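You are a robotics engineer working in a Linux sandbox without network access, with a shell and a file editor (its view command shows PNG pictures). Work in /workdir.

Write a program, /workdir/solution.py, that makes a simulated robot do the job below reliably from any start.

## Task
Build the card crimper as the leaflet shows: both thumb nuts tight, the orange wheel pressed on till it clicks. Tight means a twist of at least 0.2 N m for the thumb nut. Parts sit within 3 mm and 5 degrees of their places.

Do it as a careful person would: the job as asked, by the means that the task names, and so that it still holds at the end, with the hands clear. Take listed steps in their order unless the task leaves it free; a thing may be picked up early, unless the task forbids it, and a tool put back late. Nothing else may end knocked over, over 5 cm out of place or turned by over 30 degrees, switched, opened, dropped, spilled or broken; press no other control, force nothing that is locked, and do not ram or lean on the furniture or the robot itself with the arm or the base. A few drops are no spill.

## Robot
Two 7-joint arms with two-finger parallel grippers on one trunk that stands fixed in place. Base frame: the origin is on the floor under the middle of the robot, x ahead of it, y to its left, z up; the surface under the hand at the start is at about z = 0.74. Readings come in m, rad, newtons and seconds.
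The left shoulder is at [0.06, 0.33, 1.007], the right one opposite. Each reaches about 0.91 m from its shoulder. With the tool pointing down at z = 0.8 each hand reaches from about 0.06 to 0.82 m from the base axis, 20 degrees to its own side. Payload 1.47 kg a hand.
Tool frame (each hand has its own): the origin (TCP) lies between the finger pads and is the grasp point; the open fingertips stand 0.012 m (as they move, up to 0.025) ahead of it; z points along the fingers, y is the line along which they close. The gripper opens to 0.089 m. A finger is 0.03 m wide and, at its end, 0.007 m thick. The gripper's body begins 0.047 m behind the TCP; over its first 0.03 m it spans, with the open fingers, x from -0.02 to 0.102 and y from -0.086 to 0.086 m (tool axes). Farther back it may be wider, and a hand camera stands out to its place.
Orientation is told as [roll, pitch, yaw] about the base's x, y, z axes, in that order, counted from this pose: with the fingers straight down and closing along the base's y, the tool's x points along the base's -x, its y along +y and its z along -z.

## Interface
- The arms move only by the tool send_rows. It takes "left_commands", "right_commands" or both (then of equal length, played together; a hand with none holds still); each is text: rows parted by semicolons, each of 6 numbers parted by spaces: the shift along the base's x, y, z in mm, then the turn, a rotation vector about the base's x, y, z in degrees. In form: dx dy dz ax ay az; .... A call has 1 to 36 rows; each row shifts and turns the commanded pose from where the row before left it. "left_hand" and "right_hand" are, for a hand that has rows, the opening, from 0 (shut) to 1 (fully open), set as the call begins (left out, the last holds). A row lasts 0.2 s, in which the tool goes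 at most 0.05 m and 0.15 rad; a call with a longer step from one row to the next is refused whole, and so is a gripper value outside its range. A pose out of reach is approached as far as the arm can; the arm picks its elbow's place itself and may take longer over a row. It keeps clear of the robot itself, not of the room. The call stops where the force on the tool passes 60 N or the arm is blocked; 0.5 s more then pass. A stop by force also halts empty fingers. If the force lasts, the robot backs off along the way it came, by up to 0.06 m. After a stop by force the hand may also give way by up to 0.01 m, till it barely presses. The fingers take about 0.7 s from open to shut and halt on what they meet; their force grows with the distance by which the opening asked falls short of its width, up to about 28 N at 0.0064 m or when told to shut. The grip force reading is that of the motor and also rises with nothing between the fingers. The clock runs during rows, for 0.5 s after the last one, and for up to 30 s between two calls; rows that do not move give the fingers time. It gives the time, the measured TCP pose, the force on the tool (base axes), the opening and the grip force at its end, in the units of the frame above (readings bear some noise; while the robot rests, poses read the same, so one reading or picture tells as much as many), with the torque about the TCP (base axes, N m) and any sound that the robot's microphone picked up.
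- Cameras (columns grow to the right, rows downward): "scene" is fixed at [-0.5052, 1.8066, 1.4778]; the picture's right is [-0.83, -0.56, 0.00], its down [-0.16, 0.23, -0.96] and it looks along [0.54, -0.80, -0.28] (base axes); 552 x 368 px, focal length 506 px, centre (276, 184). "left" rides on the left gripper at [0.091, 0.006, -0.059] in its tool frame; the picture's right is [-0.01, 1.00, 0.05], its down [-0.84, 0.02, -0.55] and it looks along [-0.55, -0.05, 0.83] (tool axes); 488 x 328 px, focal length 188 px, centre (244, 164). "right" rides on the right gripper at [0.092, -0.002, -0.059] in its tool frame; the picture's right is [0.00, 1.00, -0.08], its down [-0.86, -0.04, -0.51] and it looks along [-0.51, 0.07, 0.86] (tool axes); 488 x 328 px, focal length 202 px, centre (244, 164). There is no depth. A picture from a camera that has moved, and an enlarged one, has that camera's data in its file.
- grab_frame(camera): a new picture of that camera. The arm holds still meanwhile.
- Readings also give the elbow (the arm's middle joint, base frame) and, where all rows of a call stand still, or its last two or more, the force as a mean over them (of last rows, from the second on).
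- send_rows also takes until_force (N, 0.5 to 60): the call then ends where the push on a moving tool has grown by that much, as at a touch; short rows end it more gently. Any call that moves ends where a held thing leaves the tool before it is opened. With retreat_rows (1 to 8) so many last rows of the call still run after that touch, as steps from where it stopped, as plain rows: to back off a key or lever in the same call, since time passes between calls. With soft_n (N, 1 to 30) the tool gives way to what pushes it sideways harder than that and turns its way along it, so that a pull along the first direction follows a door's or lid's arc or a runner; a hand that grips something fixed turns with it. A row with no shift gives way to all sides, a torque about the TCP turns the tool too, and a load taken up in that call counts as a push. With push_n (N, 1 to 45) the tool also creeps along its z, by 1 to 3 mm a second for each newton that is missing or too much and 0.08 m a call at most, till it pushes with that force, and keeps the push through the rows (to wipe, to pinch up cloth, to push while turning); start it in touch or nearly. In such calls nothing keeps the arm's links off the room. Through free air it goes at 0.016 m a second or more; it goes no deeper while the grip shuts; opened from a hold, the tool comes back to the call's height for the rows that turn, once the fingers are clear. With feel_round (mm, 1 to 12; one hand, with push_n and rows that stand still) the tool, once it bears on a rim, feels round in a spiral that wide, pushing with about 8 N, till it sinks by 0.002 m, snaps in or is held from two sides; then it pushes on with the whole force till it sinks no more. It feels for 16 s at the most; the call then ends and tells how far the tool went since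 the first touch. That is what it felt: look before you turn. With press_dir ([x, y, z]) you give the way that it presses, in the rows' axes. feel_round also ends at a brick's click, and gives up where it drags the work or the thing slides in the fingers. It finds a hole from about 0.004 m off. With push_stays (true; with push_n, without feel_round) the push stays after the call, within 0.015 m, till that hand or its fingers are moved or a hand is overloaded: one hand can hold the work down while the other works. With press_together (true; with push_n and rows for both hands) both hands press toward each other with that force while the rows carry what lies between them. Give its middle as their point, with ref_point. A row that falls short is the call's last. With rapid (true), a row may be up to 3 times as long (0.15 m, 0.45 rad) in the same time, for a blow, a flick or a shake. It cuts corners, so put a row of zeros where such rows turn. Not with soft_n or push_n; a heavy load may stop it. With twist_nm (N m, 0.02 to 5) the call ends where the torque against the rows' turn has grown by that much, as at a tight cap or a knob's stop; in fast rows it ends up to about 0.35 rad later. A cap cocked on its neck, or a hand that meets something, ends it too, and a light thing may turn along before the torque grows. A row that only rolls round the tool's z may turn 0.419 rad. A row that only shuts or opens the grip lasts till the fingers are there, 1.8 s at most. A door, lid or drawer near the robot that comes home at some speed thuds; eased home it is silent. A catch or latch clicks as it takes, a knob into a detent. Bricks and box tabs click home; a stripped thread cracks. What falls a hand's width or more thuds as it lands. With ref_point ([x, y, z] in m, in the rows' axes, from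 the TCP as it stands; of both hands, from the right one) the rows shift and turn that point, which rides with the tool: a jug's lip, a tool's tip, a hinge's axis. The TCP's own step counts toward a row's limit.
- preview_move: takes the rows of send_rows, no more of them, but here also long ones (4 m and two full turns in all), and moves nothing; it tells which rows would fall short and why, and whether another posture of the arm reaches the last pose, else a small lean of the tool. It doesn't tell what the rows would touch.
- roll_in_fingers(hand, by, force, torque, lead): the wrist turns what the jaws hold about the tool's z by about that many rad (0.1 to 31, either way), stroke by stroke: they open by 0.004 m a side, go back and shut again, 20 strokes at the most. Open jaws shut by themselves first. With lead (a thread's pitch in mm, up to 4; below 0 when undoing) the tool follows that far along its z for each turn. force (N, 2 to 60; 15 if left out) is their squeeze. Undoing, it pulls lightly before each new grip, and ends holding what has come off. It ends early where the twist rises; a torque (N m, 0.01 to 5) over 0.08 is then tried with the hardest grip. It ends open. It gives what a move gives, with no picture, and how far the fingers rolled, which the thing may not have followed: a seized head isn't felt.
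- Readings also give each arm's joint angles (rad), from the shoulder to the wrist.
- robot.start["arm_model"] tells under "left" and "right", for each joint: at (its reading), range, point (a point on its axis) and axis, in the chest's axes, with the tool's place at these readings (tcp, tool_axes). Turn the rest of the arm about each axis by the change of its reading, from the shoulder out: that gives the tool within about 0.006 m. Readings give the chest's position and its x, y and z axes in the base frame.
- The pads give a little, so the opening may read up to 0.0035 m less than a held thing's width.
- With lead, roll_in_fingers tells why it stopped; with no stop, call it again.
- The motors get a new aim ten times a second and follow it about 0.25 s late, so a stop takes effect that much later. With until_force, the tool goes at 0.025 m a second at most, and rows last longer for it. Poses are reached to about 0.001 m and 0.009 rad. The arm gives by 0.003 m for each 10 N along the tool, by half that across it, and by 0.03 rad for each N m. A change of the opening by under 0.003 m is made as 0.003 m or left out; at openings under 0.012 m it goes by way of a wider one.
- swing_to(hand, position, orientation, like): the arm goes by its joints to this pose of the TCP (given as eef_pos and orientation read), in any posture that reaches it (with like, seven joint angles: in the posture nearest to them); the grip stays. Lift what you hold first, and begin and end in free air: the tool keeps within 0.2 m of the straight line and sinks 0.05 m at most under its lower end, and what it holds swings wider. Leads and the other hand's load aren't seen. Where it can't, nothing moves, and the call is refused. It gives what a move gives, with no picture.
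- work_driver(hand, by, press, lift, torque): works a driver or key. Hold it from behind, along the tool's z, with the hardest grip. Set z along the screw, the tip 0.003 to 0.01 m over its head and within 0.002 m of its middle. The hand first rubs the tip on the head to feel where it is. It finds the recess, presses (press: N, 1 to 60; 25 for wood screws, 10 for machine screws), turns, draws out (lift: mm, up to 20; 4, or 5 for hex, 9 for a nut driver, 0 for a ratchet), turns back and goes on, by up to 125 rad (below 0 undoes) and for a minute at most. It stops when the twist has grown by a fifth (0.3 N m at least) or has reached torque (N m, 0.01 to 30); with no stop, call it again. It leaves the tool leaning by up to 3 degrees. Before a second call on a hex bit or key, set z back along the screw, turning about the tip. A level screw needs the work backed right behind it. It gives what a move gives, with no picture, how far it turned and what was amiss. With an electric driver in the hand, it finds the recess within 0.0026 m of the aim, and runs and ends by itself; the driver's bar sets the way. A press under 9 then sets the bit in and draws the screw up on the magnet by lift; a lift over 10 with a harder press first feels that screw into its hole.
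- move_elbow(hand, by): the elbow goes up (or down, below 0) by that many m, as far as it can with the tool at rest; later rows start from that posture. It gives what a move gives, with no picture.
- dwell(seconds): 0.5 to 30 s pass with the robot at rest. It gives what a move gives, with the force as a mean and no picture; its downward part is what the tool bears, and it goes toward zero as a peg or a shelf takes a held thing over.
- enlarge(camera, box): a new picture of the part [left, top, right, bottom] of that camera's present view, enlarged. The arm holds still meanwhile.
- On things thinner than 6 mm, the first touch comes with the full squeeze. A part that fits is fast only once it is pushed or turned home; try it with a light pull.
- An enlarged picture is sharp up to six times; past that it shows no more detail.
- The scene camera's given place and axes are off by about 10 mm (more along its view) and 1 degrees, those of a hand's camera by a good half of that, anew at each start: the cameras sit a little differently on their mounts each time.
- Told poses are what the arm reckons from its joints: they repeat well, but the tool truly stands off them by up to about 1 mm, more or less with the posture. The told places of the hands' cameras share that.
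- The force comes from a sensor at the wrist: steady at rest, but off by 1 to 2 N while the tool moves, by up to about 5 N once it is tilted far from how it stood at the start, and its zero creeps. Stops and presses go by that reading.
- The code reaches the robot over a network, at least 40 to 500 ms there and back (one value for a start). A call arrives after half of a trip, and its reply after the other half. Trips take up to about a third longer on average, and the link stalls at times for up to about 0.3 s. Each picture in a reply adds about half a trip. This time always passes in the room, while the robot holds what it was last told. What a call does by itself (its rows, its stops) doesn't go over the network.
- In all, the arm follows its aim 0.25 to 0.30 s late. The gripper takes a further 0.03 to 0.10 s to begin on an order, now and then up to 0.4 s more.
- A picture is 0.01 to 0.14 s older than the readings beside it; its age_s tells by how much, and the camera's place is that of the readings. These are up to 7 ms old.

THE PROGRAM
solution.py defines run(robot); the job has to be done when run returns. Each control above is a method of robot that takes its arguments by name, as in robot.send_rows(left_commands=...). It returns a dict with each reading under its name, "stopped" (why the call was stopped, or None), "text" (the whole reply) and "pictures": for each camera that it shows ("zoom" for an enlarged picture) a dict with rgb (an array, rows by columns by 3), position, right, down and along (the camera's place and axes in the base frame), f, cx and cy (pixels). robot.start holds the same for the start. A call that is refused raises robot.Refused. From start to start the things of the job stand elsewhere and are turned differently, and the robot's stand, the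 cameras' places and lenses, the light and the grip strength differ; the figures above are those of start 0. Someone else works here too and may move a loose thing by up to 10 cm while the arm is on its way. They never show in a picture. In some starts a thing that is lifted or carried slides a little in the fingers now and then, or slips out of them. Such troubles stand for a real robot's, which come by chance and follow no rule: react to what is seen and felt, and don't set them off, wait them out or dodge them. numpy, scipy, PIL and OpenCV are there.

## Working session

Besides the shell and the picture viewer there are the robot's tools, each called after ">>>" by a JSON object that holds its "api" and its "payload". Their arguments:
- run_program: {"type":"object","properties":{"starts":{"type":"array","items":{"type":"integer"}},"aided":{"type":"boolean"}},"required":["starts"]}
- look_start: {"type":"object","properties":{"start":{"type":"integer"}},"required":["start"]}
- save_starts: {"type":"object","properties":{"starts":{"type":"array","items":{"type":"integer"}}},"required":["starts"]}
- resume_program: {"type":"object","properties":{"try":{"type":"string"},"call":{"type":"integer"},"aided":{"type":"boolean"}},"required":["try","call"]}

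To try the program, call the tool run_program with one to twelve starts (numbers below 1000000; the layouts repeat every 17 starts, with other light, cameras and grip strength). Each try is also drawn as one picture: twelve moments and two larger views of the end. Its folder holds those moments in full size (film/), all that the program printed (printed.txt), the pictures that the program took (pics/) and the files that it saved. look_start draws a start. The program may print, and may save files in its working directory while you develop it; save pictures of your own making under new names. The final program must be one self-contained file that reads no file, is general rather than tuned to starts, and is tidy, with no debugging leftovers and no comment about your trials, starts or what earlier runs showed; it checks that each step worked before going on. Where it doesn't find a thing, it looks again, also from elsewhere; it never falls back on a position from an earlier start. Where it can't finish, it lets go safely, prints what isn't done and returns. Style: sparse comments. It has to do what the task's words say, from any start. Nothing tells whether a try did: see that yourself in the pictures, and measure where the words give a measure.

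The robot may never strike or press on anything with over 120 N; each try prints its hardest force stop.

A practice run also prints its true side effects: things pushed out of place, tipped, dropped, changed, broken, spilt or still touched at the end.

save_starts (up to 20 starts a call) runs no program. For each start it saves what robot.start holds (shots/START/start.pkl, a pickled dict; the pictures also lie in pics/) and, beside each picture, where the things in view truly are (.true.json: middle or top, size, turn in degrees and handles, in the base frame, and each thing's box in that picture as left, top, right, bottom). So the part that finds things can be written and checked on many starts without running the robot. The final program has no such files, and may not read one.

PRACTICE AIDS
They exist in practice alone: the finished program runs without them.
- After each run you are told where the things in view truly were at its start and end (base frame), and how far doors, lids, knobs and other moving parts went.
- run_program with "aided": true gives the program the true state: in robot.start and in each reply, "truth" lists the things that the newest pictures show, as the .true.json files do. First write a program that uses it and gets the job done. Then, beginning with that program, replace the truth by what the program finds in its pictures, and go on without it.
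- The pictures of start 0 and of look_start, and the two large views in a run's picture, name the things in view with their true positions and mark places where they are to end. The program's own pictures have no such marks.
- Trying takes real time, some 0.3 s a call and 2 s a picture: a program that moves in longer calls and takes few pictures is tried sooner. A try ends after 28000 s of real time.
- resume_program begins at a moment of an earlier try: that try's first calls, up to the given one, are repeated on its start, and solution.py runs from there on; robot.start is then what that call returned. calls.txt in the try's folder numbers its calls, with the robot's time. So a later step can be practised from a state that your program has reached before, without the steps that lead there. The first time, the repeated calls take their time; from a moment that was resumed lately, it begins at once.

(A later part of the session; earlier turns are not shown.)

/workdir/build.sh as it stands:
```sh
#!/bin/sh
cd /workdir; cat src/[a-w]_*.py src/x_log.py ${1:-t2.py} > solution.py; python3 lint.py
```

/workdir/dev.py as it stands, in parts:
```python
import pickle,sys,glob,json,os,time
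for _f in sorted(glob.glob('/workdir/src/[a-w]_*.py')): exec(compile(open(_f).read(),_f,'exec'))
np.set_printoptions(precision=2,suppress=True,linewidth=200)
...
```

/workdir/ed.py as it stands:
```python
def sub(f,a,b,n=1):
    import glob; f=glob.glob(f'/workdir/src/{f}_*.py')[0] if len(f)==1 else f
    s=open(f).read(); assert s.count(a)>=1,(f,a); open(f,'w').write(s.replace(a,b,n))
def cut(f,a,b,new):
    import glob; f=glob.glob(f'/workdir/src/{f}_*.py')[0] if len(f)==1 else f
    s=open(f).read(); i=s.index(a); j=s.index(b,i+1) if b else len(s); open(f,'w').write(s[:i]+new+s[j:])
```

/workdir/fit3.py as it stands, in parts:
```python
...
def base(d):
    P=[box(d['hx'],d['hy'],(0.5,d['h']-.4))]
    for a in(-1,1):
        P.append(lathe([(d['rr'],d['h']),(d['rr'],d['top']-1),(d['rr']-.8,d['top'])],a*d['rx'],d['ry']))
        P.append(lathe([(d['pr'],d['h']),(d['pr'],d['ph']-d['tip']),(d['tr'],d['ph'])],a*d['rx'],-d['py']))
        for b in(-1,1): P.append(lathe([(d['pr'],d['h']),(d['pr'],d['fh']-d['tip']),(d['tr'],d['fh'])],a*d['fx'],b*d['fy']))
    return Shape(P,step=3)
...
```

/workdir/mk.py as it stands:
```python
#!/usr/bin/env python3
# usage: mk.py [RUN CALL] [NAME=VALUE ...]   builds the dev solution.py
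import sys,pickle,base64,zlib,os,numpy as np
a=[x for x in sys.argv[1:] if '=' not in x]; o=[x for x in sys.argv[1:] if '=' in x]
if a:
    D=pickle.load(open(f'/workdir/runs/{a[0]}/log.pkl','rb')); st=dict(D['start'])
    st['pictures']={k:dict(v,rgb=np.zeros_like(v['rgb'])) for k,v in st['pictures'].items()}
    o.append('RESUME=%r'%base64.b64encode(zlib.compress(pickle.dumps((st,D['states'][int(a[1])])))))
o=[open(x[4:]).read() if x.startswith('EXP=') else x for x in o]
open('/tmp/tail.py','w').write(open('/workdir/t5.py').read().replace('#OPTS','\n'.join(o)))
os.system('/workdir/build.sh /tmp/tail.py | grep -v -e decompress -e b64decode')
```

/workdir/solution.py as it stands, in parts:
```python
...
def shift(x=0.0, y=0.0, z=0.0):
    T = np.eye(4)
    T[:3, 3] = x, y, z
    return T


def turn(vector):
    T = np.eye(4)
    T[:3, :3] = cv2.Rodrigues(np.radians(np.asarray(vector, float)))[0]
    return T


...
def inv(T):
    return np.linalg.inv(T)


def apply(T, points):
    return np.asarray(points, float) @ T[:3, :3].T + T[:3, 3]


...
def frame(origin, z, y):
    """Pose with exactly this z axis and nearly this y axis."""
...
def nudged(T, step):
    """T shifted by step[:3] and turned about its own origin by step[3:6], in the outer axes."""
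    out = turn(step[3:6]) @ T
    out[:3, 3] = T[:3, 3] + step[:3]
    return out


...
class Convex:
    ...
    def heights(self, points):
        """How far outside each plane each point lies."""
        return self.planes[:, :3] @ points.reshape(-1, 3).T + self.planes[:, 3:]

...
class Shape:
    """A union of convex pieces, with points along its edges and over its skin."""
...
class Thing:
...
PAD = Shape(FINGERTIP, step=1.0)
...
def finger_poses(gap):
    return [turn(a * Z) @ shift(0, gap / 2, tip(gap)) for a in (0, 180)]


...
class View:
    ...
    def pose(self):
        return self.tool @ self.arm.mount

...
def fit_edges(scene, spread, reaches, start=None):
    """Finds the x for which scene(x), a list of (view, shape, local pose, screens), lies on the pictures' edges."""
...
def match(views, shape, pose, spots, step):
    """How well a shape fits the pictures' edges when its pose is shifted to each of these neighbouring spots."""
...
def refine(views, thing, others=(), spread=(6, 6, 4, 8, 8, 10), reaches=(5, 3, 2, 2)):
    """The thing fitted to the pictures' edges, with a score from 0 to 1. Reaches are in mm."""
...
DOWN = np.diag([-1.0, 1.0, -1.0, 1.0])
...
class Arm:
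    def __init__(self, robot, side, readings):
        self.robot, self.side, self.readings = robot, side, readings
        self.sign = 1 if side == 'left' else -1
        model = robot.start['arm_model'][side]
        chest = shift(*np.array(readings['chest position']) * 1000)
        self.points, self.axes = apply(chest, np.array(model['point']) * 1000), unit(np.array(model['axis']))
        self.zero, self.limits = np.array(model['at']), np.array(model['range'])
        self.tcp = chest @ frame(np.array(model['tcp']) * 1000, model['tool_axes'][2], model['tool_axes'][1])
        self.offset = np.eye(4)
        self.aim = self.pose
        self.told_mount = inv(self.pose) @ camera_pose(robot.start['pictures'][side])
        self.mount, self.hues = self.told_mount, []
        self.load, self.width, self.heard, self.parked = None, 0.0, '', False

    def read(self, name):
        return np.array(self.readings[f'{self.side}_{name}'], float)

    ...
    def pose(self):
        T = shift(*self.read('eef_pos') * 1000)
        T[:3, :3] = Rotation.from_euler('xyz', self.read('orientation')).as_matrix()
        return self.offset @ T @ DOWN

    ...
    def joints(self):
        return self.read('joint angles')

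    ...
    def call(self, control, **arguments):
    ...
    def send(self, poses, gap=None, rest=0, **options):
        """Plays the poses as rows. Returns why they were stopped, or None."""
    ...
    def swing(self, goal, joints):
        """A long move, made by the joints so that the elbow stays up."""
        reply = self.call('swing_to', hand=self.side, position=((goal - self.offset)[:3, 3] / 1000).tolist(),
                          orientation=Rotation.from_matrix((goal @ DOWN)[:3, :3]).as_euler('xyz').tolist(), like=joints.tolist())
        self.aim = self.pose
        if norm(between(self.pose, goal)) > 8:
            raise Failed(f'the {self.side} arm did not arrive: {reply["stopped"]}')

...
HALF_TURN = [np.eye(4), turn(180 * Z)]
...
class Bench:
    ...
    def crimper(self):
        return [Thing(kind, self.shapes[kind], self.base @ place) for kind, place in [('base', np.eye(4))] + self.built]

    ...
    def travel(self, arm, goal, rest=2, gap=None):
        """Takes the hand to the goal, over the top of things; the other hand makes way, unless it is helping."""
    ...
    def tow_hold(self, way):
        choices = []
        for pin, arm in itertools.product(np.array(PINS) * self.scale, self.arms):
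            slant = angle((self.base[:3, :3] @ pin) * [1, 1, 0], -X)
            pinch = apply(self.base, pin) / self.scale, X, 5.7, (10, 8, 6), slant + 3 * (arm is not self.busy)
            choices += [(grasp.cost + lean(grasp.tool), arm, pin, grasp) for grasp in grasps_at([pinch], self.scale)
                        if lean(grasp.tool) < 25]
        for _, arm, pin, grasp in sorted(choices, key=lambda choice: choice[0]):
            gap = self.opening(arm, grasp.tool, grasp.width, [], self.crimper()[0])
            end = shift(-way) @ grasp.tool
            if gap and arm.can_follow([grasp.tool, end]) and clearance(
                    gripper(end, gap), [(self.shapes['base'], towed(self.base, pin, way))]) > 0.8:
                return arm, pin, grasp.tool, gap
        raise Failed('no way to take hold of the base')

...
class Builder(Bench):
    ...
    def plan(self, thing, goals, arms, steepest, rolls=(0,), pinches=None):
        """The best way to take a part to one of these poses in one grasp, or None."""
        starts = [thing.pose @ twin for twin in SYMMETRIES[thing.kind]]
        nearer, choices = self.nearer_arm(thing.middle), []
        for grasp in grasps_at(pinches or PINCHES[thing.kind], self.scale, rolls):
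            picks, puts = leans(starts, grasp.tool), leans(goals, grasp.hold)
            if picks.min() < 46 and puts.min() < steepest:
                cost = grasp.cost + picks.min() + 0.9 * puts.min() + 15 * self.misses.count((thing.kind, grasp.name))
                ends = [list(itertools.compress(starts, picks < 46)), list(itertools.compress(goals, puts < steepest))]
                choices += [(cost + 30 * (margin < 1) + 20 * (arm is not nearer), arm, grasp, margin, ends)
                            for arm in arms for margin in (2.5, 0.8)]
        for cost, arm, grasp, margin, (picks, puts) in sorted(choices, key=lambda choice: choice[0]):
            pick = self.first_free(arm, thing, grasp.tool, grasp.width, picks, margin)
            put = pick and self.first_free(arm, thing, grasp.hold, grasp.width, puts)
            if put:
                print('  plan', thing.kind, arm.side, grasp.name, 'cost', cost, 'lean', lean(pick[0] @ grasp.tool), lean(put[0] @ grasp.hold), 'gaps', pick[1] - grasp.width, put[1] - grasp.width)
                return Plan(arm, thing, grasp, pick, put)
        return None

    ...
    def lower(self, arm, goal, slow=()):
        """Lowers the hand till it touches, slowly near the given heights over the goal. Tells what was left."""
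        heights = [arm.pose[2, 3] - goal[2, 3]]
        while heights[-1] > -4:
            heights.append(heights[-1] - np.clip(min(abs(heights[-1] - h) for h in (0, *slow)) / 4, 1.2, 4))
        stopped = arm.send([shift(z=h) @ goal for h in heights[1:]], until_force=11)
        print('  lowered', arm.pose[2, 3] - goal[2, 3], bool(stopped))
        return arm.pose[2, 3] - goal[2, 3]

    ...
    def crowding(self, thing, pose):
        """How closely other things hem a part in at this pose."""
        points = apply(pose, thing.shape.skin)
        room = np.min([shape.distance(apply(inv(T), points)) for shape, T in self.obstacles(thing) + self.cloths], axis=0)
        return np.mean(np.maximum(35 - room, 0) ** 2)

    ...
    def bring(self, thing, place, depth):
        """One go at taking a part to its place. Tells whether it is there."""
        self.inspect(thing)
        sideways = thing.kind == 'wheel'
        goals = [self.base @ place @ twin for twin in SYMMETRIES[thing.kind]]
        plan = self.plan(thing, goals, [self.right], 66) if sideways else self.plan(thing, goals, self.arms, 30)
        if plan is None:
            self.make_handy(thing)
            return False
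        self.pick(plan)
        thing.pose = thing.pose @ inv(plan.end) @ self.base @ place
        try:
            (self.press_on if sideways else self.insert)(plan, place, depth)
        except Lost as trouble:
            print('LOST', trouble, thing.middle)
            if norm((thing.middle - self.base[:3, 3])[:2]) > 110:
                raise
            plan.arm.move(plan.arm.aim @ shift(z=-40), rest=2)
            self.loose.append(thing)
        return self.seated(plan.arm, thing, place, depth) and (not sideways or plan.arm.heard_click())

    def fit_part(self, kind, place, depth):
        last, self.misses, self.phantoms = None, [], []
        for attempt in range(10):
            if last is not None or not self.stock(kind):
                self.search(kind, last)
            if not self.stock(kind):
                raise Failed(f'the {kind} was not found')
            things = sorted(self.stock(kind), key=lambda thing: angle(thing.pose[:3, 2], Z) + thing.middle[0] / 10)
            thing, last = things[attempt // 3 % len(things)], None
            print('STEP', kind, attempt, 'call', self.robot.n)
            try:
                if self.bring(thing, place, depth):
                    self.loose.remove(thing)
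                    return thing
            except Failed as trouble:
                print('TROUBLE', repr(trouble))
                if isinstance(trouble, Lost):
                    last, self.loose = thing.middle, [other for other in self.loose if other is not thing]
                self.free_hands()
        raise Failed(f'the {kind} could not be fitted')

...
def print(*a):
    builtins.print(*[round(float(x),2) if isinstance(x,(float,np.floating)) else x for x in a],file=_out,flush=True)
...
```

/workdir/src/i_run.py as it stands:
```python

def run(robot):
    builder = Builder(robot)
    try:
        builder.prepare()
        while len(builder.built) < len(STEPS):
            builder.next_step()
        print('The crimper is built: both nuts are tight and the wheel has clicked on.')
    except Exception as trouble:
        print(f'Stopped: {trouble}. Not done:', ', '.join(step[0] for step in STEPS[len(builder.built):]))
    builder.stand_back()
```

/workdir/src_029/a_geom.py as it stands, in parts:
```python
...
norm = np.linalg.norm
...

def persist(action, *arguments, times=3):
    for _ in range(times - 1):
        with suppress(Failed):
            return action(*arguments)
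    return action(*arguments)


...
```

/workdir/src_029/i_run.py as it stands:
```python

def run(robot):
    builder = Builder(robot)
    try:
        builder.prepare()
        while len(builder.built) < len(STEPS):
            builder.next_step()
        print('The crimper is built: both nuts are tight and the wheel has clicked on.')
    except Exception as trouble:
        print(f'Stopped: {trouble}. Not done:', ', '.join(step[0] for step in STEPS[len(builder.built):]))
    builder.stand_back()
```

View /workdir/runs/029_start221/film.png

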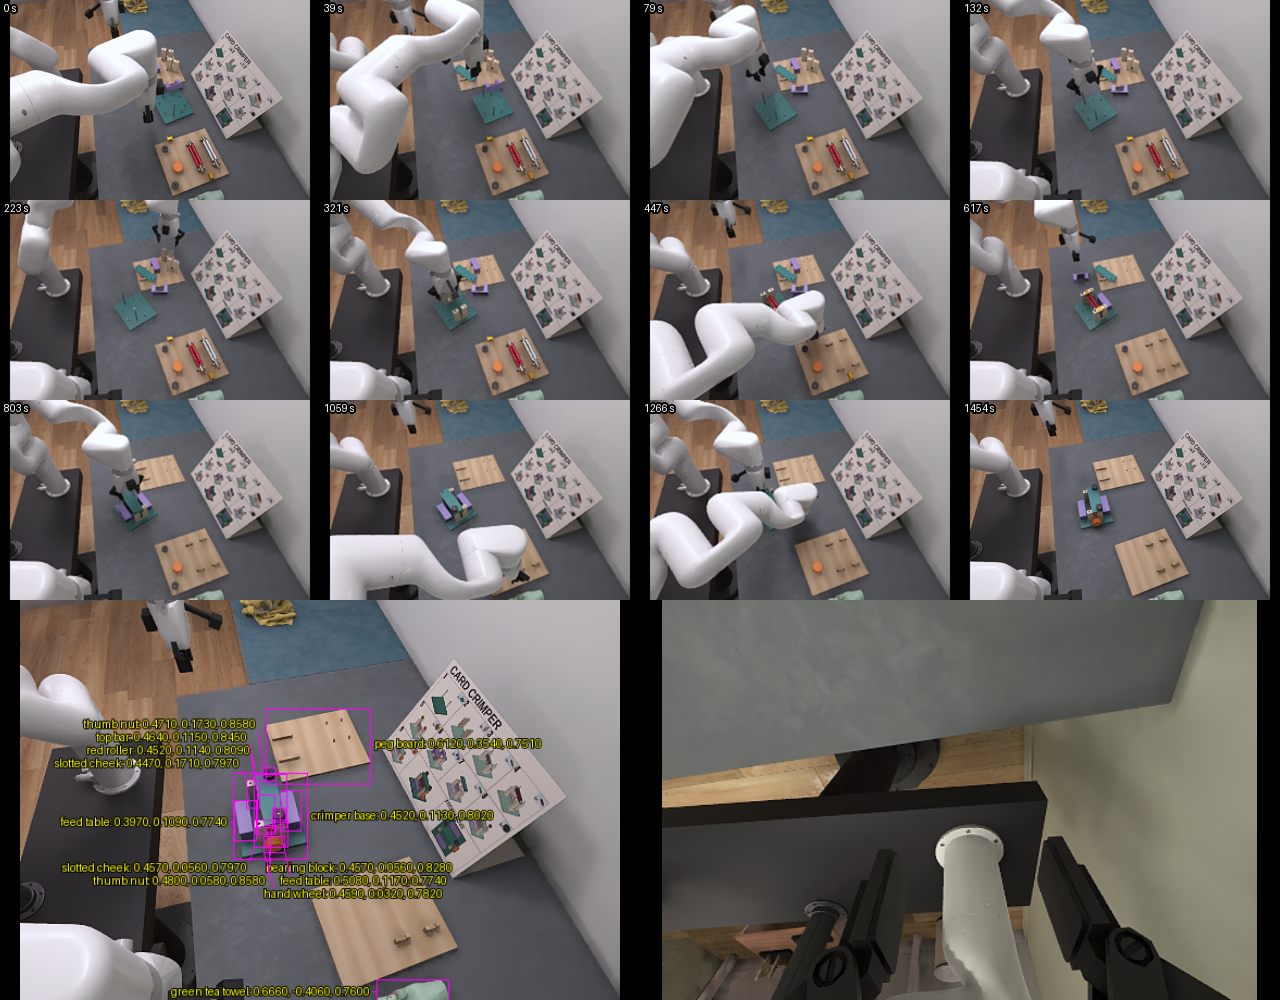

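```bash
cd /workdir && cat src/c_view.py src/d_find.py; cat lint.py
```

```text
# ---------------------------------------------------------------- pictures

def span(value, low, high, blur=0.04):
    return np.clip(0.5 + np.minimum(value - low, high - value) / (2 * blur), 0, 1)


# Membership from r = log(red / green), b = log(blue / green) and g = log(green), all relative to the table's grey.
COLOURS = {
    'teal': lambda r, b, g: span(r, -2, -0.18) * span(b - 0.3 * r, -0.03, 1),
    'purple': lambda r, b, g: span(r + b, 0.2, 2) * span(b, 0, 1) * span(r, 0.05, 0.45),
    'brass': lambda r, b, g: span(b + 1.3 * r, -3, -0.17) * span(r + 0.22 * b, -0.22, 0.27) * span(r - b, 0.25, 4),
    'orange': lambda r, b, g: span(r + 0.2 * b, 0.22, 0.6) * span(b, -3, -0.3),
    'red': lambda r, b, g: span(r + 0.5 * b, 0.42, 4, 0.1),
    'black': lambda r, b, g: span(r, -0.07, 0.17) * span(b, -0.2, 0.12) * span(g, -3, 0.05, 0.25),
    'steel': lambda r, b, g: span(r - b, -0.12, 0.27) * span(r, -0.09, 0.16),
    'cream': lambda r, b, g: span(r - b, 0.1, 0.58) * span(r, 0, 0.27),
    'paper': lambda r, b, g: span(r - b, -0.12, 0.28) * span(r, -0.07, 0.14) * span(g, 0.25, 3, 0.1),
    'mint': lambda r, b, g: span(r, -0.26, -0.045, 0.02) * span(b, -0.3, -0.035, 0.02),
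    'wood': lambda r, b, g: span(r - b, 0.27, 0.7) * span(r, 0.07, 0.3),
}
BEARINGS = 12


class View:
    """A picture of a hand's camera, with the tool's pose at that moment."""

    def __init__(self, picture, arm):
        self.arm, self.gap = arm, arm.gap
        self.tool = arm.offset @ camera_pose(picture) @ inv(arm.told_mount)
        self.rgb = np.asarray(picture['rgb'], np.uint8)
        self.f, self.centre = picture['f'], np.array([picture['cx'], picture['cy']]) - 0.5
        self.size = np.array(self.rgb.shape[1::-1])
        self.tone = cv2.GaussianBlur(self.rgb.astype(np.float32), (0, 0), 0.7)
        self.cache = {}
        self.grey = self.table_grey(arm.hues)

    @property
    def pose(self):
        return self.tool @ self.arm.mount

    def pixels(self, local):
        return local[..., :2] / np.maximum(local[..., 2:], 1.0) * self.f + self.centre

    def project(self, points):
        return self.pixels(apply(inv(self.pose), points))

    def inside(self, pixels, margin=2):
        x, y = pixels[..., 0], pixels[..., 1]
        return (np.minimum(x, y) >= margin) & (x <= self.size[0] - 1 - margin) & (y <= self.size[1] - 1 - margin)

    def lookup(self, image, pixels):
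        column, row = (np.clip(pixels[..., k] + 0.5, 0, self.size[k] - 1).astype(int) for k in (0, 1))
        return image[row, column] * self.inside(pixels, 0)

    def cast(self, pixels, height):
        """Where the rays of these pixels meet a level plane."""
        pose = self.pose
        pixels = np.atleast_2d(pixels)
        rays = np.c_[(pixels - self.centre) / self.f, np.ones(len(pixels))] @ pose[:3, :3].T
        return pose[:3, 3] + rays * (height - pose[2, 3]) / np.minimum(rays[:, 2:], -1e-3)

    def table_grey(self, known):
        """The table's colour: its hue from the camera's first pictures, which show much of it, its brightness from this."""
        tones = self.tone[::3, ::3][self.clear()[::3, ::3] > 0] + 10
        tones = tones[abs(tones[:, 1] - 125) < 70]
        hues, hue = np.log(tones / tones[:, 1:2]), np.zeros(3)
        if len(known) < 9:
            for width in (0.2, 0.08, 0.05):
                hue = np.median(np.vstack([hue, hues[abs(hues - hue).max(1) < width]]), axis=0)
            known.append(hue)
        hue = np.median(known, axis=0)
        return np.median(np.r_[tones[abs(hues - hue).max(1) < 0.05, 1], [105] * 1000]) * np.exp(hue) - 10

    def colour(self, name):
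        if name not in self.cache:
            r, g, b = np.moveaxis(np.log((self.tone + 10) / (self.grey + 10)), 2, 0)
            self.cache[name] = (COLOURS[name](r - g, b - g, g) * self.clear()).astype(np.float32)
        return self.cache[name]

    def fingers(self):
        return [(FINGER, inv(self.arm.mount) @ pose, 1.0) for pose in finger_poses(self.gap)]

    def cover(self, screens):
        mask = np.zeros(self.rgb.shape[:2], np.uint8)
        for shape, local, *_ in screens:
            for piece in shape.pieces:
                points = apply(local, piece.points)
                if points[:, 2].min() > 2:
                    cv2.fillConvexPoly(mask, cv2.convexHull(np.round(self.pixels(points)).astype(np.int32)), 1)
        return mask

    def clear(self):
        """1 where the hand's own fingers are not in the way."""
        if 'clear' not in self.cache:
            self.cache['clear'] = 1 - cv2.dilate(self.cover(self.fingers()), np.ones((7, 7))).astype(np.float32)
        return self.cache['clear']

    def edge_maps(self, shrink):
        """For each bearing, a shrunken and blurred map of the edges that face that way."""
        if shrink not in self.cache:
            tone = np.log(cv2.resize(self.tone, None, fx=1 / shrink, fy=1 / shrink, interpolation=cv2.INTER_AREA) + 25)
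            gx, gy = (cv2.Sobel(tone, -1, *order, scale=1 / 8) for order in ((1, 0), (0, 1)))
            double = ((gx + 1j * gy) ** 2).sum(2)
            strength = np.sqrt(abs(double))
            weight = np.clip((strength - 0.012) / 0.05, 0, 1) * (strength / (cv2.dilate(strength, np.ones((3, 3))) + 1e-6)) ** 2
            cone = -0.1 * norm(np.mgrid[-2:3, -2:3], axis=0) ** 2
            facing = [np.cos(np.angle(double) - 2 * np.pi * k / BEARINGS).clip(0) ** 2 for k in range(BEARINGS)]
            self.cache[shrink] = np.uint8([255 * ndimage.grey_dilation(weight * f, structure=cone) for f in facing])
        return self.cache[shrink]

    def steps(self, pixels, normals, reach):
        """Strength of the picture's edges across each point, at every half pixel within reach."""
        offsets = np.arange(-2 * reach - 2, 2 * reach + 3) / 2
        line = pixels[:, None] + offsets[:, None] * normals[:, None]
        side = (normals[:, ::-1] * [1, -1])[:, None]
        tones = sum(sample(self.tone, line + k * side) for k in (-1.5, 0, 1.5)) / 3
        return offsets[1:-1], norm(tones[:, 2:] - tones[:, :-2], axis=2) / (tones.mean((1, 2))[:, None] + 25)

    def nearest_edges(self, pixels, normals, reach):
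        offsets, strength = self.steps(pixels, normals, int(np.ceil(reach)))
        before, here, after = strength[:, :-2], strength[:, 1:-1], strength[:, 2:]
        peak = here * ((here >= before) & (here > after))
        best = (np.sqrt(peak) * np.exp(-(offsets[1:-1] / reach) ** 2)).argmax(1)
        rows = np.arange(len(best))
        a, b, c = before[rows, best], here[rows, best], after[rows, best]
        fine = np.clip(0.25 * (c - a) / np.maximum(2 * b - a - c, 1e-6), -0.25, 0.25)
        return offsets[1:-1][best] + fine, np.clip((peak[rows, best] - 0.015) / 0.05, 0, 1)


def camera_pose(picture):
    T = shift(*np.array(picture['position']) * 1000)
    T[:3, :3] = Rotation.from_matrix(np.c_[picture['right'], picture['down'], picture['along']]).as_matrix()
    return T


def sample(image, pixels):
    grid = np.clip(pixels, -5, 9999).astype(np.float32)
    return cv2.remap(image, grid, None, cv2.INTER_LINEAR, borderMode=cv2.BORDER_REPLICATE)


def outline(view, shape, local, screens):
    """Visible edge points of a shape; its pose and those of the screens are in the camera's frame."""
    index = shape.edges_seen(inv(local)[:3, 3])
    points = apply(local, shape.edge[index])
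    pixels = view.pixels(points)
    along = view.pixels(points + 0.1 * shape.tangent[index] @ local[:3, :3].T) - pixels
    keep = view.inside(pixels, 3) & (points[:, 2] > 15) & (norm(along, axis=1) * points[:, 2] > 0.02 * view.f)
    for other, pose, margin in screens:
        back = inv(pose)
        keep[keep] = ~other.hides(apply(back, points[keep]), back[:3, 3], margin)
    return index[keep], pixels[keep], unit(along[keep])[:, ::-1] * [1, -1]


def support(view, shape, local, screens):
    """For each visible edge point of the shape: its index, and how well an edge of the picture bears it out."""
    index, pixels, normals = outline(view, shape, local, screens)
    if not len(index):
        return index, np.zeros(0)
    miss, weight = view.nearest_edges(pixels, normals, 2)
    slack = max(0.9, 0.35 * view.f / norm(apply(local, shape.middle)))
    return index, weight * np.exp(-0.5 * (miss / slack) ** 2)


def mean_support(items):
    scores = np.concatenate([support(*item)[1] for item in items])
    return scores.sum() / max(len(scores), 25)


def fit_edges(scene, spread, reaches, start=None):
    """Finds the x for which scene(x), a list of (view, shape, local pose, screens), lies on the pictures' edges."""
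    spread = np.asarray(spread, float)
    x = np.zeros(len(spread)) if start is None else np.array(start, float)
    free = np.flatnonzero(spread > 0)
    for reach in reaches:
        items = scene(x)
        varied = [scene(x + 1e-3 * np.eye(len(x))[k]) for k in free]
        slopes, misses, weights = [], [], []
        for i, (view, shape, local, screens) in enumerate(items):
            index, pixels, normals = outline(view, shape, local, screens)
            if len(index):
                miss, weight = view.nearest_edges(pixels, normals, reach)
                moved = [view.pixels(apply(v[i][2], v[i][1].edge[index])) for v in varied]
                slopes.append(((np.array(moved) - pixels) * normals).sum(2).T / 1e-3)
                misses.append(miss)
                weights.append(weight)
        if not slopes:
            break
        J, miss, weight = np.vstack(slopes), np.concatenate(misses), np.concatenate(weights)
        prior = (1.0 + 0.5 * reach) ** 2 / spread[free] ** 2
        step = np.zeros(len(free))
        for width in np.array([0.8, 0.5, 0.35, 0.25]) * max(reach, 2.0):
            w = weight / (1 + ((miss - J @ step) / width) ** 2) ** 2
            step = np.linalg.solve(J.T @ (J * w[:, None]) + np.diag(prior), J.T @ (w * miss) - prior * x[free])
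        x[free] += step
    return x


# ---------------------------------------------------------------- finding things

SURE = 0.45


def patches(view, colour, height, smallest=60):
    """Outlines of the patches of a colour, cast onto a level plane."""
    mask = cv2.morphologyEx((view.colour(colour) > 0.5).astype(np.uint8), cv2.MORPH_CLOSE, np.ones((3, 3)))
    mask = cv2.morphologyEx(mask, cv2.MORPH_OPEN, cv2.getStructuringElement(cv2.MORPH_ELLIPSE, (9, 9)))
    contours = cv2.findContours(mask, cv2.RETR_EXTERNAL, cv2.CHAIN_APPROX_NONE)[0]
    return [view.cast(c[:, 0], height)[:, :2].astype(np.float32) for c in contours if cv2.contourArea(c) > smallest]


def spot_base(view, table):
    """Rough pose of the teal plate, up to a quarter turn."""
    for patch in sorted(patches(view, 'teal', table + 10), key=cv2.contourArea, reverse=True):
        centre, size, yaw = cv2.minAreaRect(patch)
        if 115 < min(size) and max(size) < 210 and cv2.contourArea(patch) > 0.6 * size[0] * size[1]:
            return shift(*centre, table) @ turn(yaw * Z)
    return None


def rod_support(items):
    """The worst view's support of the plate, and the mean support of the rods and pins."""
    found = [(item[1].owner[index] == 0, score) for item in items for index, score in [support(*item)]]
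    return (min(score[plate].sum() / max(plate.sum(), 20) for plate, score in found),
            np.mean([score[~plate].sum() / max((~plate).sum(), 20) for plate, score in found]))


def finger_items(view, mount):
    return [(view, PAD, inv(mount) @ finger, []) for finger in finger_poses(view.gap)]


def mount_from_fingers(view):
    """The camera's place on the hand, from a picture of the fingers."""
    def scene(x):
        return finger_items(view, nudged(view.arm.told_mount, x))

    fits = []
    for z in np.arange(-24, 25):
        shifts = np.mgrid[-20:21, -18:19, z:z + 1].reshape(3, -1).T
        scores = sum(match([view], PAD, view.tool @ finger, -shifts @ view.tool[:3, :3].T, 1.5) for finger in finger_poses(view.gap))
        fits.append(fit_edges(scene, [10, 10, 10, 0.6, 0.6, 0.6], (7, 5, 3, 2), np.r_[shifts[scores.argmax()], 0, 0, 0]))
    return nudged(view.arm.told_mount, max(fits, key=lambda x: mean_support(scene(x))))


def calibrate(views, finger_view, base, scale):
    """Fits the base's pose, the kit's scale and a camera's true mount, and tells how well they fit."""
    arm, shape = finger_view.arm, Shape(PIECES['base'], step=3.0)

    def base_items(x):
        pose = nudged(base, x[:6]) @ np.diag([scale + x[6] / 100] * 3 + [1])
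        return [(view, shape, inv(view.tool @ nudged(arm.told_mount, x[7:])) @ pose, []) for view in views]

    spread = [8, 8, 8, 0.05, 0.05, 3, 4]
    x = fit_edges(base_items, spread + [0] * 6, (28, 20, 14, 10), np.r_[np.zeros(7), between(arm.told_mount, arm.mount)])
    x = fit_edges(lambda x: base_items(x) + finger_items(finger_view, nudged(arm.told_mount, x[7:])),
                  spread + [10, 10, 10, 0.6, 0.6, 0.6], (10, 7, 7, 5, 3, 2, 2), x)
    return nudged(base, x[:6] * (1, 1, 1, 0, 0, 1)), scale + x[6] / 100, nudged(arm.told_mount, x[7:]), rod_support(base_items(x))


def sweep(view, points, spots):
    """Pixels of some points, shifted to each spot in turn."""
    back = inv(view.pose)
    x, y, z = np.float32(back[:3, :3] @ points.T)[:, None] + np.float32(apply(back, spots).T)[:, :, None]
    size = np.float32(view.f) / np.maximum(z, 1)
    return np.moveaxis(np.array([x * size, y * size]) + np.float32(view.centre)[:, None, None], 0, -1)


def painted(views, kind, points, spots):
    """The share of the points that show the part's colour, when they are shifted to each spot."""
    paint, seen = np.zeros((2, len(spots)))
    for view in views:
        pixels = sweep(view, points, spots)
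        paint += view.lookup(view.colour(PAINT[kind]), pixels).mean(1)
        seen += view.lookup(view.clear(), pixels).mean(1)
    return paint / (seen + 0.3)


def spot_leaflet(views, origin):
    """The leaflet on its stand, beyond the base: paper along its lower edge, and none round that."""
    spots = origin + np.mgrid[100:340:5, -150:151:10, 0:1].reshape(3, -1).T
    paper = [(x, y, 1.4 * x) for x in (5, 12) for y in range(-200, 201, 40)]
    bare = [(-6, y, 0) for y in range(-200, 201, 40)] + [(x, 220 * a, 1.4 * x) for x in (5, 12, 20) for a in SIDES]
    fits = []
    for yaw in range(-18, 19, 2):
        scores = np.subtract(*(painted(views, 'leaflet', apply(turn(yaw * Z), points), spots) for points in (paper, bare)))
        fits.append((scores.max(), shift(*spots[scores.argmax()]) @ turn(yaw * Z)))
    score, pose = max(fits, key=lambda fit: fit[0])
    return [Thing('leaflet', LEAFLET, pose, score)] if score > 0.3 else []


def spot_towel(views, middle, table):
    """The tea towel, as a slab round its patch of colour."""
    grid = np.mgrid[-330:331:6, -400:401:6, 0:1][..., 0].T + (*middle[:2], table + 12)
    mask = painted(views, 'towel', 0 * Z[None], grid.reshape(-1, 3)).reshape(grid.shape[:2]) > 0.5
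    labels, count = ndimage.label(ndimage.binary_opening(mask, iterations=2))
    patches = [grid[labels == k] for k in range(1, count + 1)]
    hulls = [patch[ConvexHull(patch[:, :2]).vertices] for patch in patches if len(patch) > 120]
    return [Thing('towel', Shape([np.vstack([hull - 12 * Z, hull + 25 * Z])], step=6.0), np.eye(4)) for hull in hulls]


def inner_points(kind, shape):
    points = shape.skin - 2 * shape.skin_normal
    if kind == 'base':
        return np.mgrid[-68:69:136, -64:65:16, 10:11].reshape(3, -1).T
    return points[abs(points[:, 0]) < 38] if 'roller' in kind else points


def match(views, shape, pose, spots, step):
    """How well a shape fits the pictures' edges when its pose is shifted to each of these neighbouring spots."""
    edges, seen = np.zeros((2, len(spots)))
    for view in views:
        eye = apply(inv(pose), view.pose[:3, 3] - spots.mean(0))
        index = shape.edges_seen(eye)
        index = index[np.linspace(0, len(index) - 1, 60).astype(int)]
        points = apply(pose, shape.edge[index])
        ends = sweep(view, np.vstack([points, points + shape.tangent[index] @ pose[:3, :3].T]), spots.mean(0)[None])[0]
        bearing = np.round((heading((ends[60:] - ends[:60]).T) + 90) / 180 * BEARINGS).astype(int) % BEARINGS
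        shrink = max(1.0, round(1.5 ** round(np.log(0.4 * step * view.f / norm(eye)) / np.log(1.5)), 2))
        maps = view.edge_maps(shrink)
        pixels = sweep(view, points, spots)
        column, row = (np.clip(((pixels[..., k] + 0.5) / shrink).astype(int), 0, maps.shape[2 - k] - 1) for k in (0, 1))
        inside = view.inside(pixels)
        edges += (maps[bearing, row, column] * inside).mean(1) / 255
        seen += inside.mean(1)
    return edges / (seen + 0.3)


def guesses(views, kind, shape, poses, middle, reach, count):
    """The likeliest of these poses of a part, each tried at every spot within reach of the middle."""
    step = search_step(shape)
    ticks = np.arange(-reach, reach + step, step)
    spots = np.stack(np.meshgrid(ticks + middle[0], ticks + middle[1], [0]), -1).reshape(-1, 3)
    inner = inner_points(kind, shape)
    inner = inner[::len(inner) // 16]
    heights = np.unique(np.round([apply(pose, inner)[:, 2].mean() / 5 for pose in poses])) * 5
    coloured = np.any([painted(views, kind, height * Z[None], spots) > 0.45 for height in heights], axis=0)
    slack = max(*shape.distance(shape.middle), 0) + 5
    spots = spots[ndimage.maximum_filter(coloured.reshape(len(ticks), -1), 1 + 2 * int(slack / step + 1)).ravel()]
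    tiles = ((spots[:, :2] - middle[:2] + reach) // 90) @ (1, 100)
    found = []
    for pose in poses:
        paint = painted(views, kind, apply(pose, inner), spots)
        likely = paint > max(0.4, 0.7 * paint.max(initial=0))
        for tile in np.unique(tiles[likely]):
            near = spots[likely & (tiles == tile)]
            showing = [view for view in views if view.inside(view.project(near + pose[:3, 3]), -20).any()]
            scores = match(showing, shape, pose, near, step) * paint[likely & (tiles == tile)]
            for _ in range(2):
                best = scores.argmax()
                found.append((scores[best], shift(*near[best]) @ pose))
                scores = scores * (norm(near - near[best], axis=1) > 0.7 * shape.radius)
    chosen = []
    for _, pose in sorted(found, key=lambda entry: -entry[0]):
        if sum(norm(apply(pose, shape.middle) - apply(other, shape.middle)) < 0.7 * shape.radius for other in chosen) < 10:
            chosen.append(pose)
            if len(chosen) == count:
                break
    return [sharpened(views, shape, pose) for pose in chosen]


def sharpened(views, shape, pose):
    """The best of the poses that lie between a guess and its neighbours on the grid of the search."""
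    step, middle = search_step(shape) / 3, apply(pose, shape.middle)
    views = [view for view in views if view.inside(view.project(middle), -20)]
    spots = middle + step * np.mgrid[-3:4, -3:4, -1:2].reshape(3, -1).T
    fits = []
    for yaw in np.degrees(2 * step / shape.radius) * np.array([0, -1, 1]):
        turned = turn(yaw * Z) @ shift(*-middle) @ pose
        scores = match(views, shape, turned, spots, 1.5 * step)
        fits.append((scores.max(), shift(*spots[scores.argmax()]) @ turned))
    return max(fits, key=lambda fit: fit[0])[1]


def search_step(shape):
    return 1.5 + shape.radius / 20


def rest_poses(kind, shape, table, scale, effort):
    """Poses in which a part may lie over the origin; with more effort, odder ones."""
    usual, odd = RESTS[kind]
    rests = [(turn(vector), period) for vector, period in usual + odd * (effort > 0)]
    if effort > 1:
        rests += [(turn(24 * axis) @ rest, 360) for rest, period in rests for axis in (X, Y, -X, -Y)[:1 + period // 100]]
    stride = np.degrees(2 * search_step(shape) / shape.radius)
    poses = []
    for (rest, period), height in itertools.product(rests, PERCHES.get(kind, (0, 9))):
        pose = rest @ shift(*-shape.middle)
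        pose = shift(z=table + height * scale - apply(pose, shape.corners)[:, 2].min()) @ pose
        poses += [turn(yaw * Z) @ pose for yaw in np.linspace(0, period, int(period / stride) + 1, endpoint=False)]
    return poses


def thing_items(views, shape, pose, others):
    items = []
    for view in views:
        back = inv(view.pose)
        items.append((view, shape, back @ pose, view.fingers() + [(other, back @ place, 0.0) for other, place in others]))
    return items


def refine(views, thing, others=(), spread=(6, 6, 4, 8, 8, 10), reaches=(5, 3, 2, 2)):
    """The thing fitted to the pictures' edges, with a score from 0 to 1. Reaches are in mm."""
    views = [view for view in views if view.inside(view.project(thing.middle), -10)]
    if not views:
        return Thing(thing.kind, *thing)
    others = [other for other in others if norm(other.middle - thing.middle) < other.shape.radius + thing.shape.radius + 40]
    centred, offset = thing.pose @ shift(*thing.shape.middle), shift(*-thing.shape.middle)
    zoom = max(1.0, np.mean([view.f / norm(view.pose[:3, 3] - thing.middle) for view in views]))
    reaches = [reach * zoom for reach in reaches] + [reach for reach in (5, 3, 2) if reach < reaches[-1] * zoom]
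    x = fit_edges(lambda x: thing_items(views, thing.shape, nudged(centred, x) @ offset, others), spread, reaches)
    pose = nudged(centred, x) @ offset
    inner = apply(pose, inner_points(thing.kind, thing.shape))
    paint = []
    for view in views:
        pixels = view.project(inner)
        shown = view.lookup(view.clear(), pixels) > 0
        for shape, place in others:
            shown &= ~shape.hides(apply(inv(place), inner), apply(inv(place), view.pose[:3, 3]))
        paint.extend(view.lookup(view.colour(PAINT[thing.kind]), pixels[shown]))
    score = mean_support(thing_items(views, thing.shape, pose, others)) * np.sum(paint) / (len(paint) + 0.1 * len(inner))
    in_frame = max(view.inside(view.project(inner)).mean() for view in views)
    return Thing(thing.kind, thing.shape, pose, score * min(1.0, in_frame / 0.75))


def levelled(views, thing, others):
    """The thing set flat on its nearest face, if the pictures allow it."""
    axes = np.vstack([thing.pose[:3, :3].T, -thing.pose[:3, :3].T])
    up = axes[axes[:, 2].argmax()]
    centred = nudged(thing.pose @ shift(*thing.shape.middle), np.r_[0, 0, 0, unit(np.cross(up, Z)) * angle(up, Z)])
    flat = refine(views, Thing(thing.kind, thing.shape, centred @ shift(*-thing.shape.middle)), others, (6, 6, 4, 0, 0, 10), (2, 2))
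    return flat if flat.score > thing.score - 0.03 else thing


def detect(views, kind, shape, poses, others, count):
    """Up to so many parts of a kind that lie near some of these poses, the surest first."""
    fits = [refine(views, Thing(kind, shape, pose), others) for pose in poses]
    found = []
    for thing in sorted(fits, key=lambda thing: -thing.score):
        inner = apply(thing.pose, inner_points(kind, shape))
        overlap = sum(np.mean(other.distance(apply(inv(pose), inner)) < 0) for other, pose in found + list(others))
        if len(found) < count and overlap < 0.06:
            found.append(levelled(views, thing, list(others) + found))
    return found


import ast,builtins,sys,numpy,cv2,scipy.ndimage,itertools
from scipy.spatial.transform import Rotation
t=ast.parse(open('/workdir/solution.py').read())
names=set(dir(builtins)); attrs=set()
for n in ast.walk(t):
    if isinstance(n,(ast.FunctionDef,ast.ClassDef)): names.add(n.name); attrs.add(n.name)
    elif isinstance(n,ast.Name) and not isinstance(n.ctx,ast.Load): names.add(n.id); attrs.add(n.id)
    elif isinstance(n,ast.arg): names.add(n.arg)
    elif isinstance(n,ast.alias): names.add(n.asname or n.name)
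    elif isinstance(n,ast.ExceptHandler) and n.name: names.add(n.name)
    elif isinstance(n,ast.Attribute) and not isinstance(n.ctx,ast.Load): attrs.add(n.attr)
for o in (numpy,numpy.ndarray,numpy.linalg,numpy.random,numpy.random.Generator,cv2,scipy.ndimage,itertools,Rotation,list,dict,str,set): attrs|=set(dir(o))
attrs|={'equations','simplices','neighbors','vertices','grab_frame','enlarge','send_rows','dump','read','print_exc','format_exc','time','process_time','loads'}
for n in ast.walk(t):
    if isinstance(n,ast.Name) and n.id not in names: print('undefined',n.id,n.lineno)
    if isinstance(n,ast.Attribute) and n.attr not in attrs: print('attr?',n.attr,n.lineno)
```

```bash
cd /workdir && python3 - <<'E'
from ed import *
sub('h',"""        except Lost as trouble:
            print('LOST', trouble, thing.middle)
            if norm((thing.middle - self.base[:3, 3])[:2]) > 110:
                raise
""","""        except Lost as trouble:
            print('LOST', trouble, thing.middle)
            if norm((thing.middle - self.base[:3, 3])[:2]) > 110:
                raise
            report(trouble)
""")
sub('h',"                print('TROUBLE', repr(trouble))\n","                report(trouble)\n")
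sub('a',"""def persist(action, *arguments, times=3):
    for _ in range(times - 1):
        with suppress(Failed):
            return action(*arguments)
""","""def report(trouble):
    print(f'Trouble: {trouble}.')


def persist(action, *arguments, times=3):
    for _ in range(times - 1):
        try:
            return action(*arguments)
        except Failed as trouble:
            report(trouble)
""")
E
cat > final.py <<'E'
#!/usr/bin/env python3
# builds the tidy solution.py from src
import glob,re,ast,collections,os
parts=[]
for f in sorted(glob.glob('/workdir/src/[a-w]_*.py')):
    keep=f.endswith(('a_geom.py','i_run.py'))
    parts.append('\n'.join(l for l in open(f).read().split('\n') if keep or not re.match(r"\s*(print\(|self\.robot\.tag = )",l)).strip('\n'))
s='\n\n\n'.join(parts)+'\n'
s=s.replace("for cost, arm, grasp, margin, (picks","for _, arm, grasp, margin, (picks")
open('/workdir/solution.py','w').write(s)
t=ast.parse(s)
used=collections.Counter(n.id if isinstance(n,ast.Name) else n.attr for n in ast.walk(t) if isinstance(n,(ast.Name,ast.Attribute)) and isinstance(n.ctx,ast.Load))
for n in ast.walk(t):
    if isinstance(n,(ast.FunctionDef,ast.ClassDef)) and not used[n.name] and not n.name.startswith('__') and n.name!='run': print('unused',n.name)
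    if isinstance(n,ast.Attribute) and isinstance(n.ctx,ast.Store) and not used[n.attr]: print('unused attr',n.attr)
    if isinstance(n,ast.FunctionDef):
        loc={m.id for m in ast.walk(n) if isinstance(m,ast.Name) and isinstance(m.ctx,ast.Load)}
        for m in ast.walk(n):
            name=m.id if isinstance(m,ast.Name) else m.arg if isinstance(m,ast.arg) else '_'
            if name not in loc|{'_'}: print('unused local',n.name,name)
for n in t.body:
    if isinstance(n,ast.Assign):
        for m in ast.walk(n.targets[0]):
            if isinstance(m,ast.Name) and not used[m.id]: print('unused const',m.id)
os.system('python3 /workdir/lint.py'); print(len(s.split('\n')),'lines; longest',max(map(len,s.split('\n'))))
E
chmod +x final.py; ./final.py; grep -n -E "print|tag|robot\.n|#" solution.py | cut -c1-170; awk 'length>130' solution.py | wc -l
```

```text
unused local lift self
unused local lower self
unused local lower stopped
unused local sight_load self
1818 lines; longest 142
30:    print(f'Trouble: {trouble}.')
42:# ---------------------------------------------------------------- poses
104:# ---------------------------------------------------------------- shapes
216:# ---------------------------------------------------------------- the kit, at its middle size
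217:# The crimper's x runs along the rollers toward the wheel, its y toward the rods, its z up from the table.
251:# Ways to lie, the usual ones first: the turn from upright, and the yaw after which the part looks the same.
272:# The leaflet's order: each part, its place, and how deep it goes from where it first engages.
299:# ---------------------------------------------------------------- the gripper
326:# ---------------------------------------------------------------- pictures
332:# Membership from r = log(red / green), b = log(blue / green) and g = log(green), all relative to the table's grey.
523:# ---------------------------------------------------------------- finding things
770:# ---------------------------------------------------------------- arms
928:    def vantage(self, target, yaw, distance, lowest, slant=28.0):
970:# ---------------------------------------------------------------- grasps
973:# Middle, closing axis, width, how far the fingertips may reach past the middle, and the cost of choosing it.
1032:# ---------------------------------------------------------------- the workbench
1134:        self.travel(arm, arm.vantage(target, yaw * arm.sign, distance, self.table + 175, slant), gap=OPEN)
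1282:            self.travel(arm, arm.vantage(middle, yaw * arm.sign, 490, self.table + 200, 24), gap=OPEN)
1341:# ---------------------------------------------------------------- fetching and fitting
1590:                self.travel(arm, arm.vantage(goal[:3, 3], yaw * arm.sign, 200, self.table + 175), gap=OPEN)
1732:            stages = [(0, play - 12), (0, play - 6)] + [(a, play) for a in np.linspace(0, stroke, int(abs(stroke) / 3) + 2)]
1735:                       @ shift(z=tip(OPEN) + 1.5) @ DOWN for a, b in stages + [(stroke, play - 7)]]
1814:        print('The crimper is built: both nuts are tight and the wheel has clicked on.')
1816:        print(f'Stopped: {trouble}. Not done:', ', '.join(step[0] for step in STEPS[len(builder.built):]))
8
```

```bash
cd /workdir && python3 - <<'E'
from ed import *
sub('h',"        stopped = arm.send([shift(z=h) @ goal for h in heights[1:]], until_force=11)\n        print('  lowered', arm.pose[2, 3] - goal[2, 3], bool(stopped))","        arm.send([shift(z=h) @ goal for h in heights[1:]], until_force=11)\n        print('  lowered', arm.pose[2, 3] - goal[2, 3])")
E
./final.py; awk 'length>124 {print NR": "$0}' solution.py
```

```text
unused local lift self
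unused local lower self
unused local sight_load self
1818 lines; longest 142
430:             weight = np.clip((strength - 0.012) / 0.05, 0, 1) * (strength / (cv2.dilate(strength, np.ones((3, 3))) + 1e-6)) ** 2
564:         scores = sum(match([view], PAD, view.tool @ finger, -shifts @ view.tool[:3, :3].T, 1.5) for finger in finger_poses(view.gap))
581:     return nudged(base, x[:6] * (1, 1, 1, 0, 0, 1)), scale + x[6] / 100, nudged(arm.told_mount, x[7:]), rod_support(base_items(x))
754:     flat = refine(views, Thing(thing.kind, thing.shape, centred @ shift(*-thing.shape.middle)), others, (6, 6, 4, 0, 0, 10), (2, 2))
923:                           orientation=Rotation.from_matrix((goal @ DOWN)[:3, :3]).as_euler('xyz').tolist(), like=joints.tolist())
1059:             self.clutter.append(Thing('cradles', self.shapes['cradles'], frame(thing.pose[:3, 3], Z, np.cross(Z, thing.pose[:3, 0]))))
1151:             self.travel(arm, shift(350, 60 * arm.sign, self.table + 170) @ turn(20 * arm.sign * Z) @ turn(22 * Y) @ DOWN, 4, 36)
1159:                     fits = [calibrate(views, self.finger_views[arm], self.base @ turn(yaw * Z), self.scale) for yaw in range(0, 360, 90)]
1201:         whole = Shape([apply(inv(self.base) @ pose, piece.points) for shape, pose in self.crimper() for piece in shape.pieces], step=8.0)
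1207:             fits = [self.track_base(view, (20, 14, 10, 7, 5, 3, 2), pose @ twin) for pose in [self.base] + poses for twin in HALF_TURN]
1511:                 choices += [(self.crowding(thing, way[-1] @ thing.pose) + length / 20, start @ twin, way) for twin in HALF_TURN]
1541:         fits = [fit_edges(scene, (4, 0.7, 5, 1.5, 8, 1.5), (14, 10, 7, 5, 3, 2, 2), np.r_[-sunk * arm.pose[2, :3], 0, pitch, 0])
1597:             fits = [refine([view], Thing(thing.kind, thing.shape, pose), self.crimper(), (1.5, 1.5, 2, 3, 3, 3), (3, 2, 1)) for pose in poses]
1665:         for arm, bearing, slant, spin in itertools.product(self.arms, (90, 115, 65, 140), (20, 28, 36, 44), (0, 45, -45, 90, -90)):
```

```bash
cd /workdir && python3 - <<'E'
from ed import *
sub('c',"""            weight = np.clip((strength - 0.012) / 0.05, 0, 1) * (strength / (cv2.dilate(strength, np.ones((3, 3))) + 1e-6)) ** 2
""","""            crest = strength / (cv2.dilate(strength, np.ones((3, 3))) + 1e-6)
            weight = np.clip((strength - 0.012) / 0.05, 0, 1) * crest ** 2
""")
sub('d',"""        scores = sum(match([view], PAD, view.tool @ finger, -shifts @ view.tool[:3, :3].T, 1.5) for finger in finger_poses(view.gap))
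""","""        scores = sum(match([view], PAD, view.tool @ finger, -shifts @ view.tool[:3, :3].T, 1.5)
                     for finger in finger_poses(view.gap))
""")
sub('d',"""    return nudged(base, x[:6] * (1, 1, 1, 0, 0, 1)), scale + x[6] / 100, nudged(""","""    level = nudged(base, x[:6] * (1, 1, 1, 0, 0, 1))
    return level, scale + x[6] / 100, nudged(""")
sub('d',"""    flat = refine(views, Thing(thing.kind, thing.shape, centred @ shift(*-thing.shape.middle)), others, (6, 6, 4, 0, 0, 10), (2, 2))
""","""    flat = Thing(thing.kind, thing.shape, centred @ shift(*-thing.shape.middle))
    flat = refine(views, flat, others, (6, 6, 4, 0, 0, 10), (2, 2))
""")
cut('e',"        reply = self.call('swing_to'","        self.aim = self.pose","""        position, orientation = (goal - self.offset)[:3, 3] / 1000, Rotation.from_matrix((goal @ DOWN)[:3, :3])
        reply = self.call('swing_to', hand=self.side, position=position.tolist(),
                          orientation=orientation.as_euler('xyz').tolist(), like=joints.tolist())
""")
sub('g',"""            self.clutter.append(Thing('cradles', self.shapes['cradles'], frame(thing.pose[:3, 3], Z, np.cross(Z, thing.pose[:3, 0]))))
""","""            beneath = frame(thing.pose[:3, 3], Z, np.cross(Z, thing.pose[:3, 0]))
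            self.clutter.append(Thing('cradles', self.shapes['cradles'], beneath))
""")
sub('g',"""            self.travel(arm, shift(350, 60 * arm.sign, self.table + 170) @ turn(20 * arm.sign * Z) @ turn(22 * Y) @ DOWN, 4, 36)
""","""            over_bare_table = shift(350, 60 * arm.sign, self.table + 170) @ turn(20 * arm.sign * Z)
            self.travel(arm, over_bare_table @ turn(22 * Y) @ DOWN, rest=4, gap=36)
""")
sub('g',"""self.base @ turn(yaw * Z), self.scale) for yaw in range(0, 360, 90)]""","""self.base @ turn(yaw * Z), self.scale)
                            for yaw in range(0, 360, 90)]""")
sub('g',"""        whole = Shape([apply(inv(self.base) @ pose, piece.points) for shape, pose in self.crimper() for piece in shape.pieces], step=8.0)
""","""        pieces = [apply(inv(self.base) @ pose, piece.points) for shape, pose in self.crimper() for piece in shape.pieces]
        whole = Shape(pieces, step=8.0)
""")
sub('g',"""pose @ twin) for pose in [self.base] + poses for twin in HALF_TURN]""","""pose @ twin)
                    for pose in [self.base] + poses for twin in HALF_TURN]""")
sub('h',"""                choices += [(self.crowding(thing, way[-1] @ thing.pose) + length / 20, start @ twin, way) for twin in HALF_TURN]
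""","""                cost = self.crowding(thing, way[-1] @ thing.pose) + length / 20
                choices += [(cost, start @ twin, way) for twin in HALF_TURN]
""")
sub('h',"""(14, 10, 7, 5, 3, 2, 2), np.r_[-sunk * arm.pose[2, :3], 0, pitch, 0])
                for sunk in (0, 4, 8, 13, -4) for pitch in (0, 9, -9)]""","""(14, 10, 7, 5, 3, 2, 2), slip) for slip in slips]""")
sub('h',"""        fits = [fit_edges(scene, (4, 0.7,""","""        slips = [np.r_[-sunk * arm.pose[2, :3], 0, pitch, 0] for sunk in (0, 4, 8, 13, -4) for pitch in (0, 9, -9)]
        fits = [fit_edges(scene, (4, 0.7,""")
sub('h',"""(1.5, 1.5, 2, 3, 3, 3), (3, 2, 1)) for pose in poses]""","""(1.5, 1.5, 2, 3, 3, 3), (3, 2, 1))
                    for pose in poses]""")
sub('h',"""        choices = []
        for arm, bearing, slant, spin in itertools.product(self.arms, (90, 115, 65, 140), (20, 28, 36, 44), (0, 45, -45, 90, -90)):
""","""        stances = itertools.product(self.arms, (90, 115, 65, 140), (20, 28, 36, 44), (0, 45, -45, 90, -90))
        choices = []
        for arm, bearing, slant, spin in stances:
""")
E
./final.py; python3 -c "import solution"; cp solution.py tidy_030.py
```

```text
unused local lift self
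unused local lower self
unused local sight_load self
1831 lines; longest 124
```

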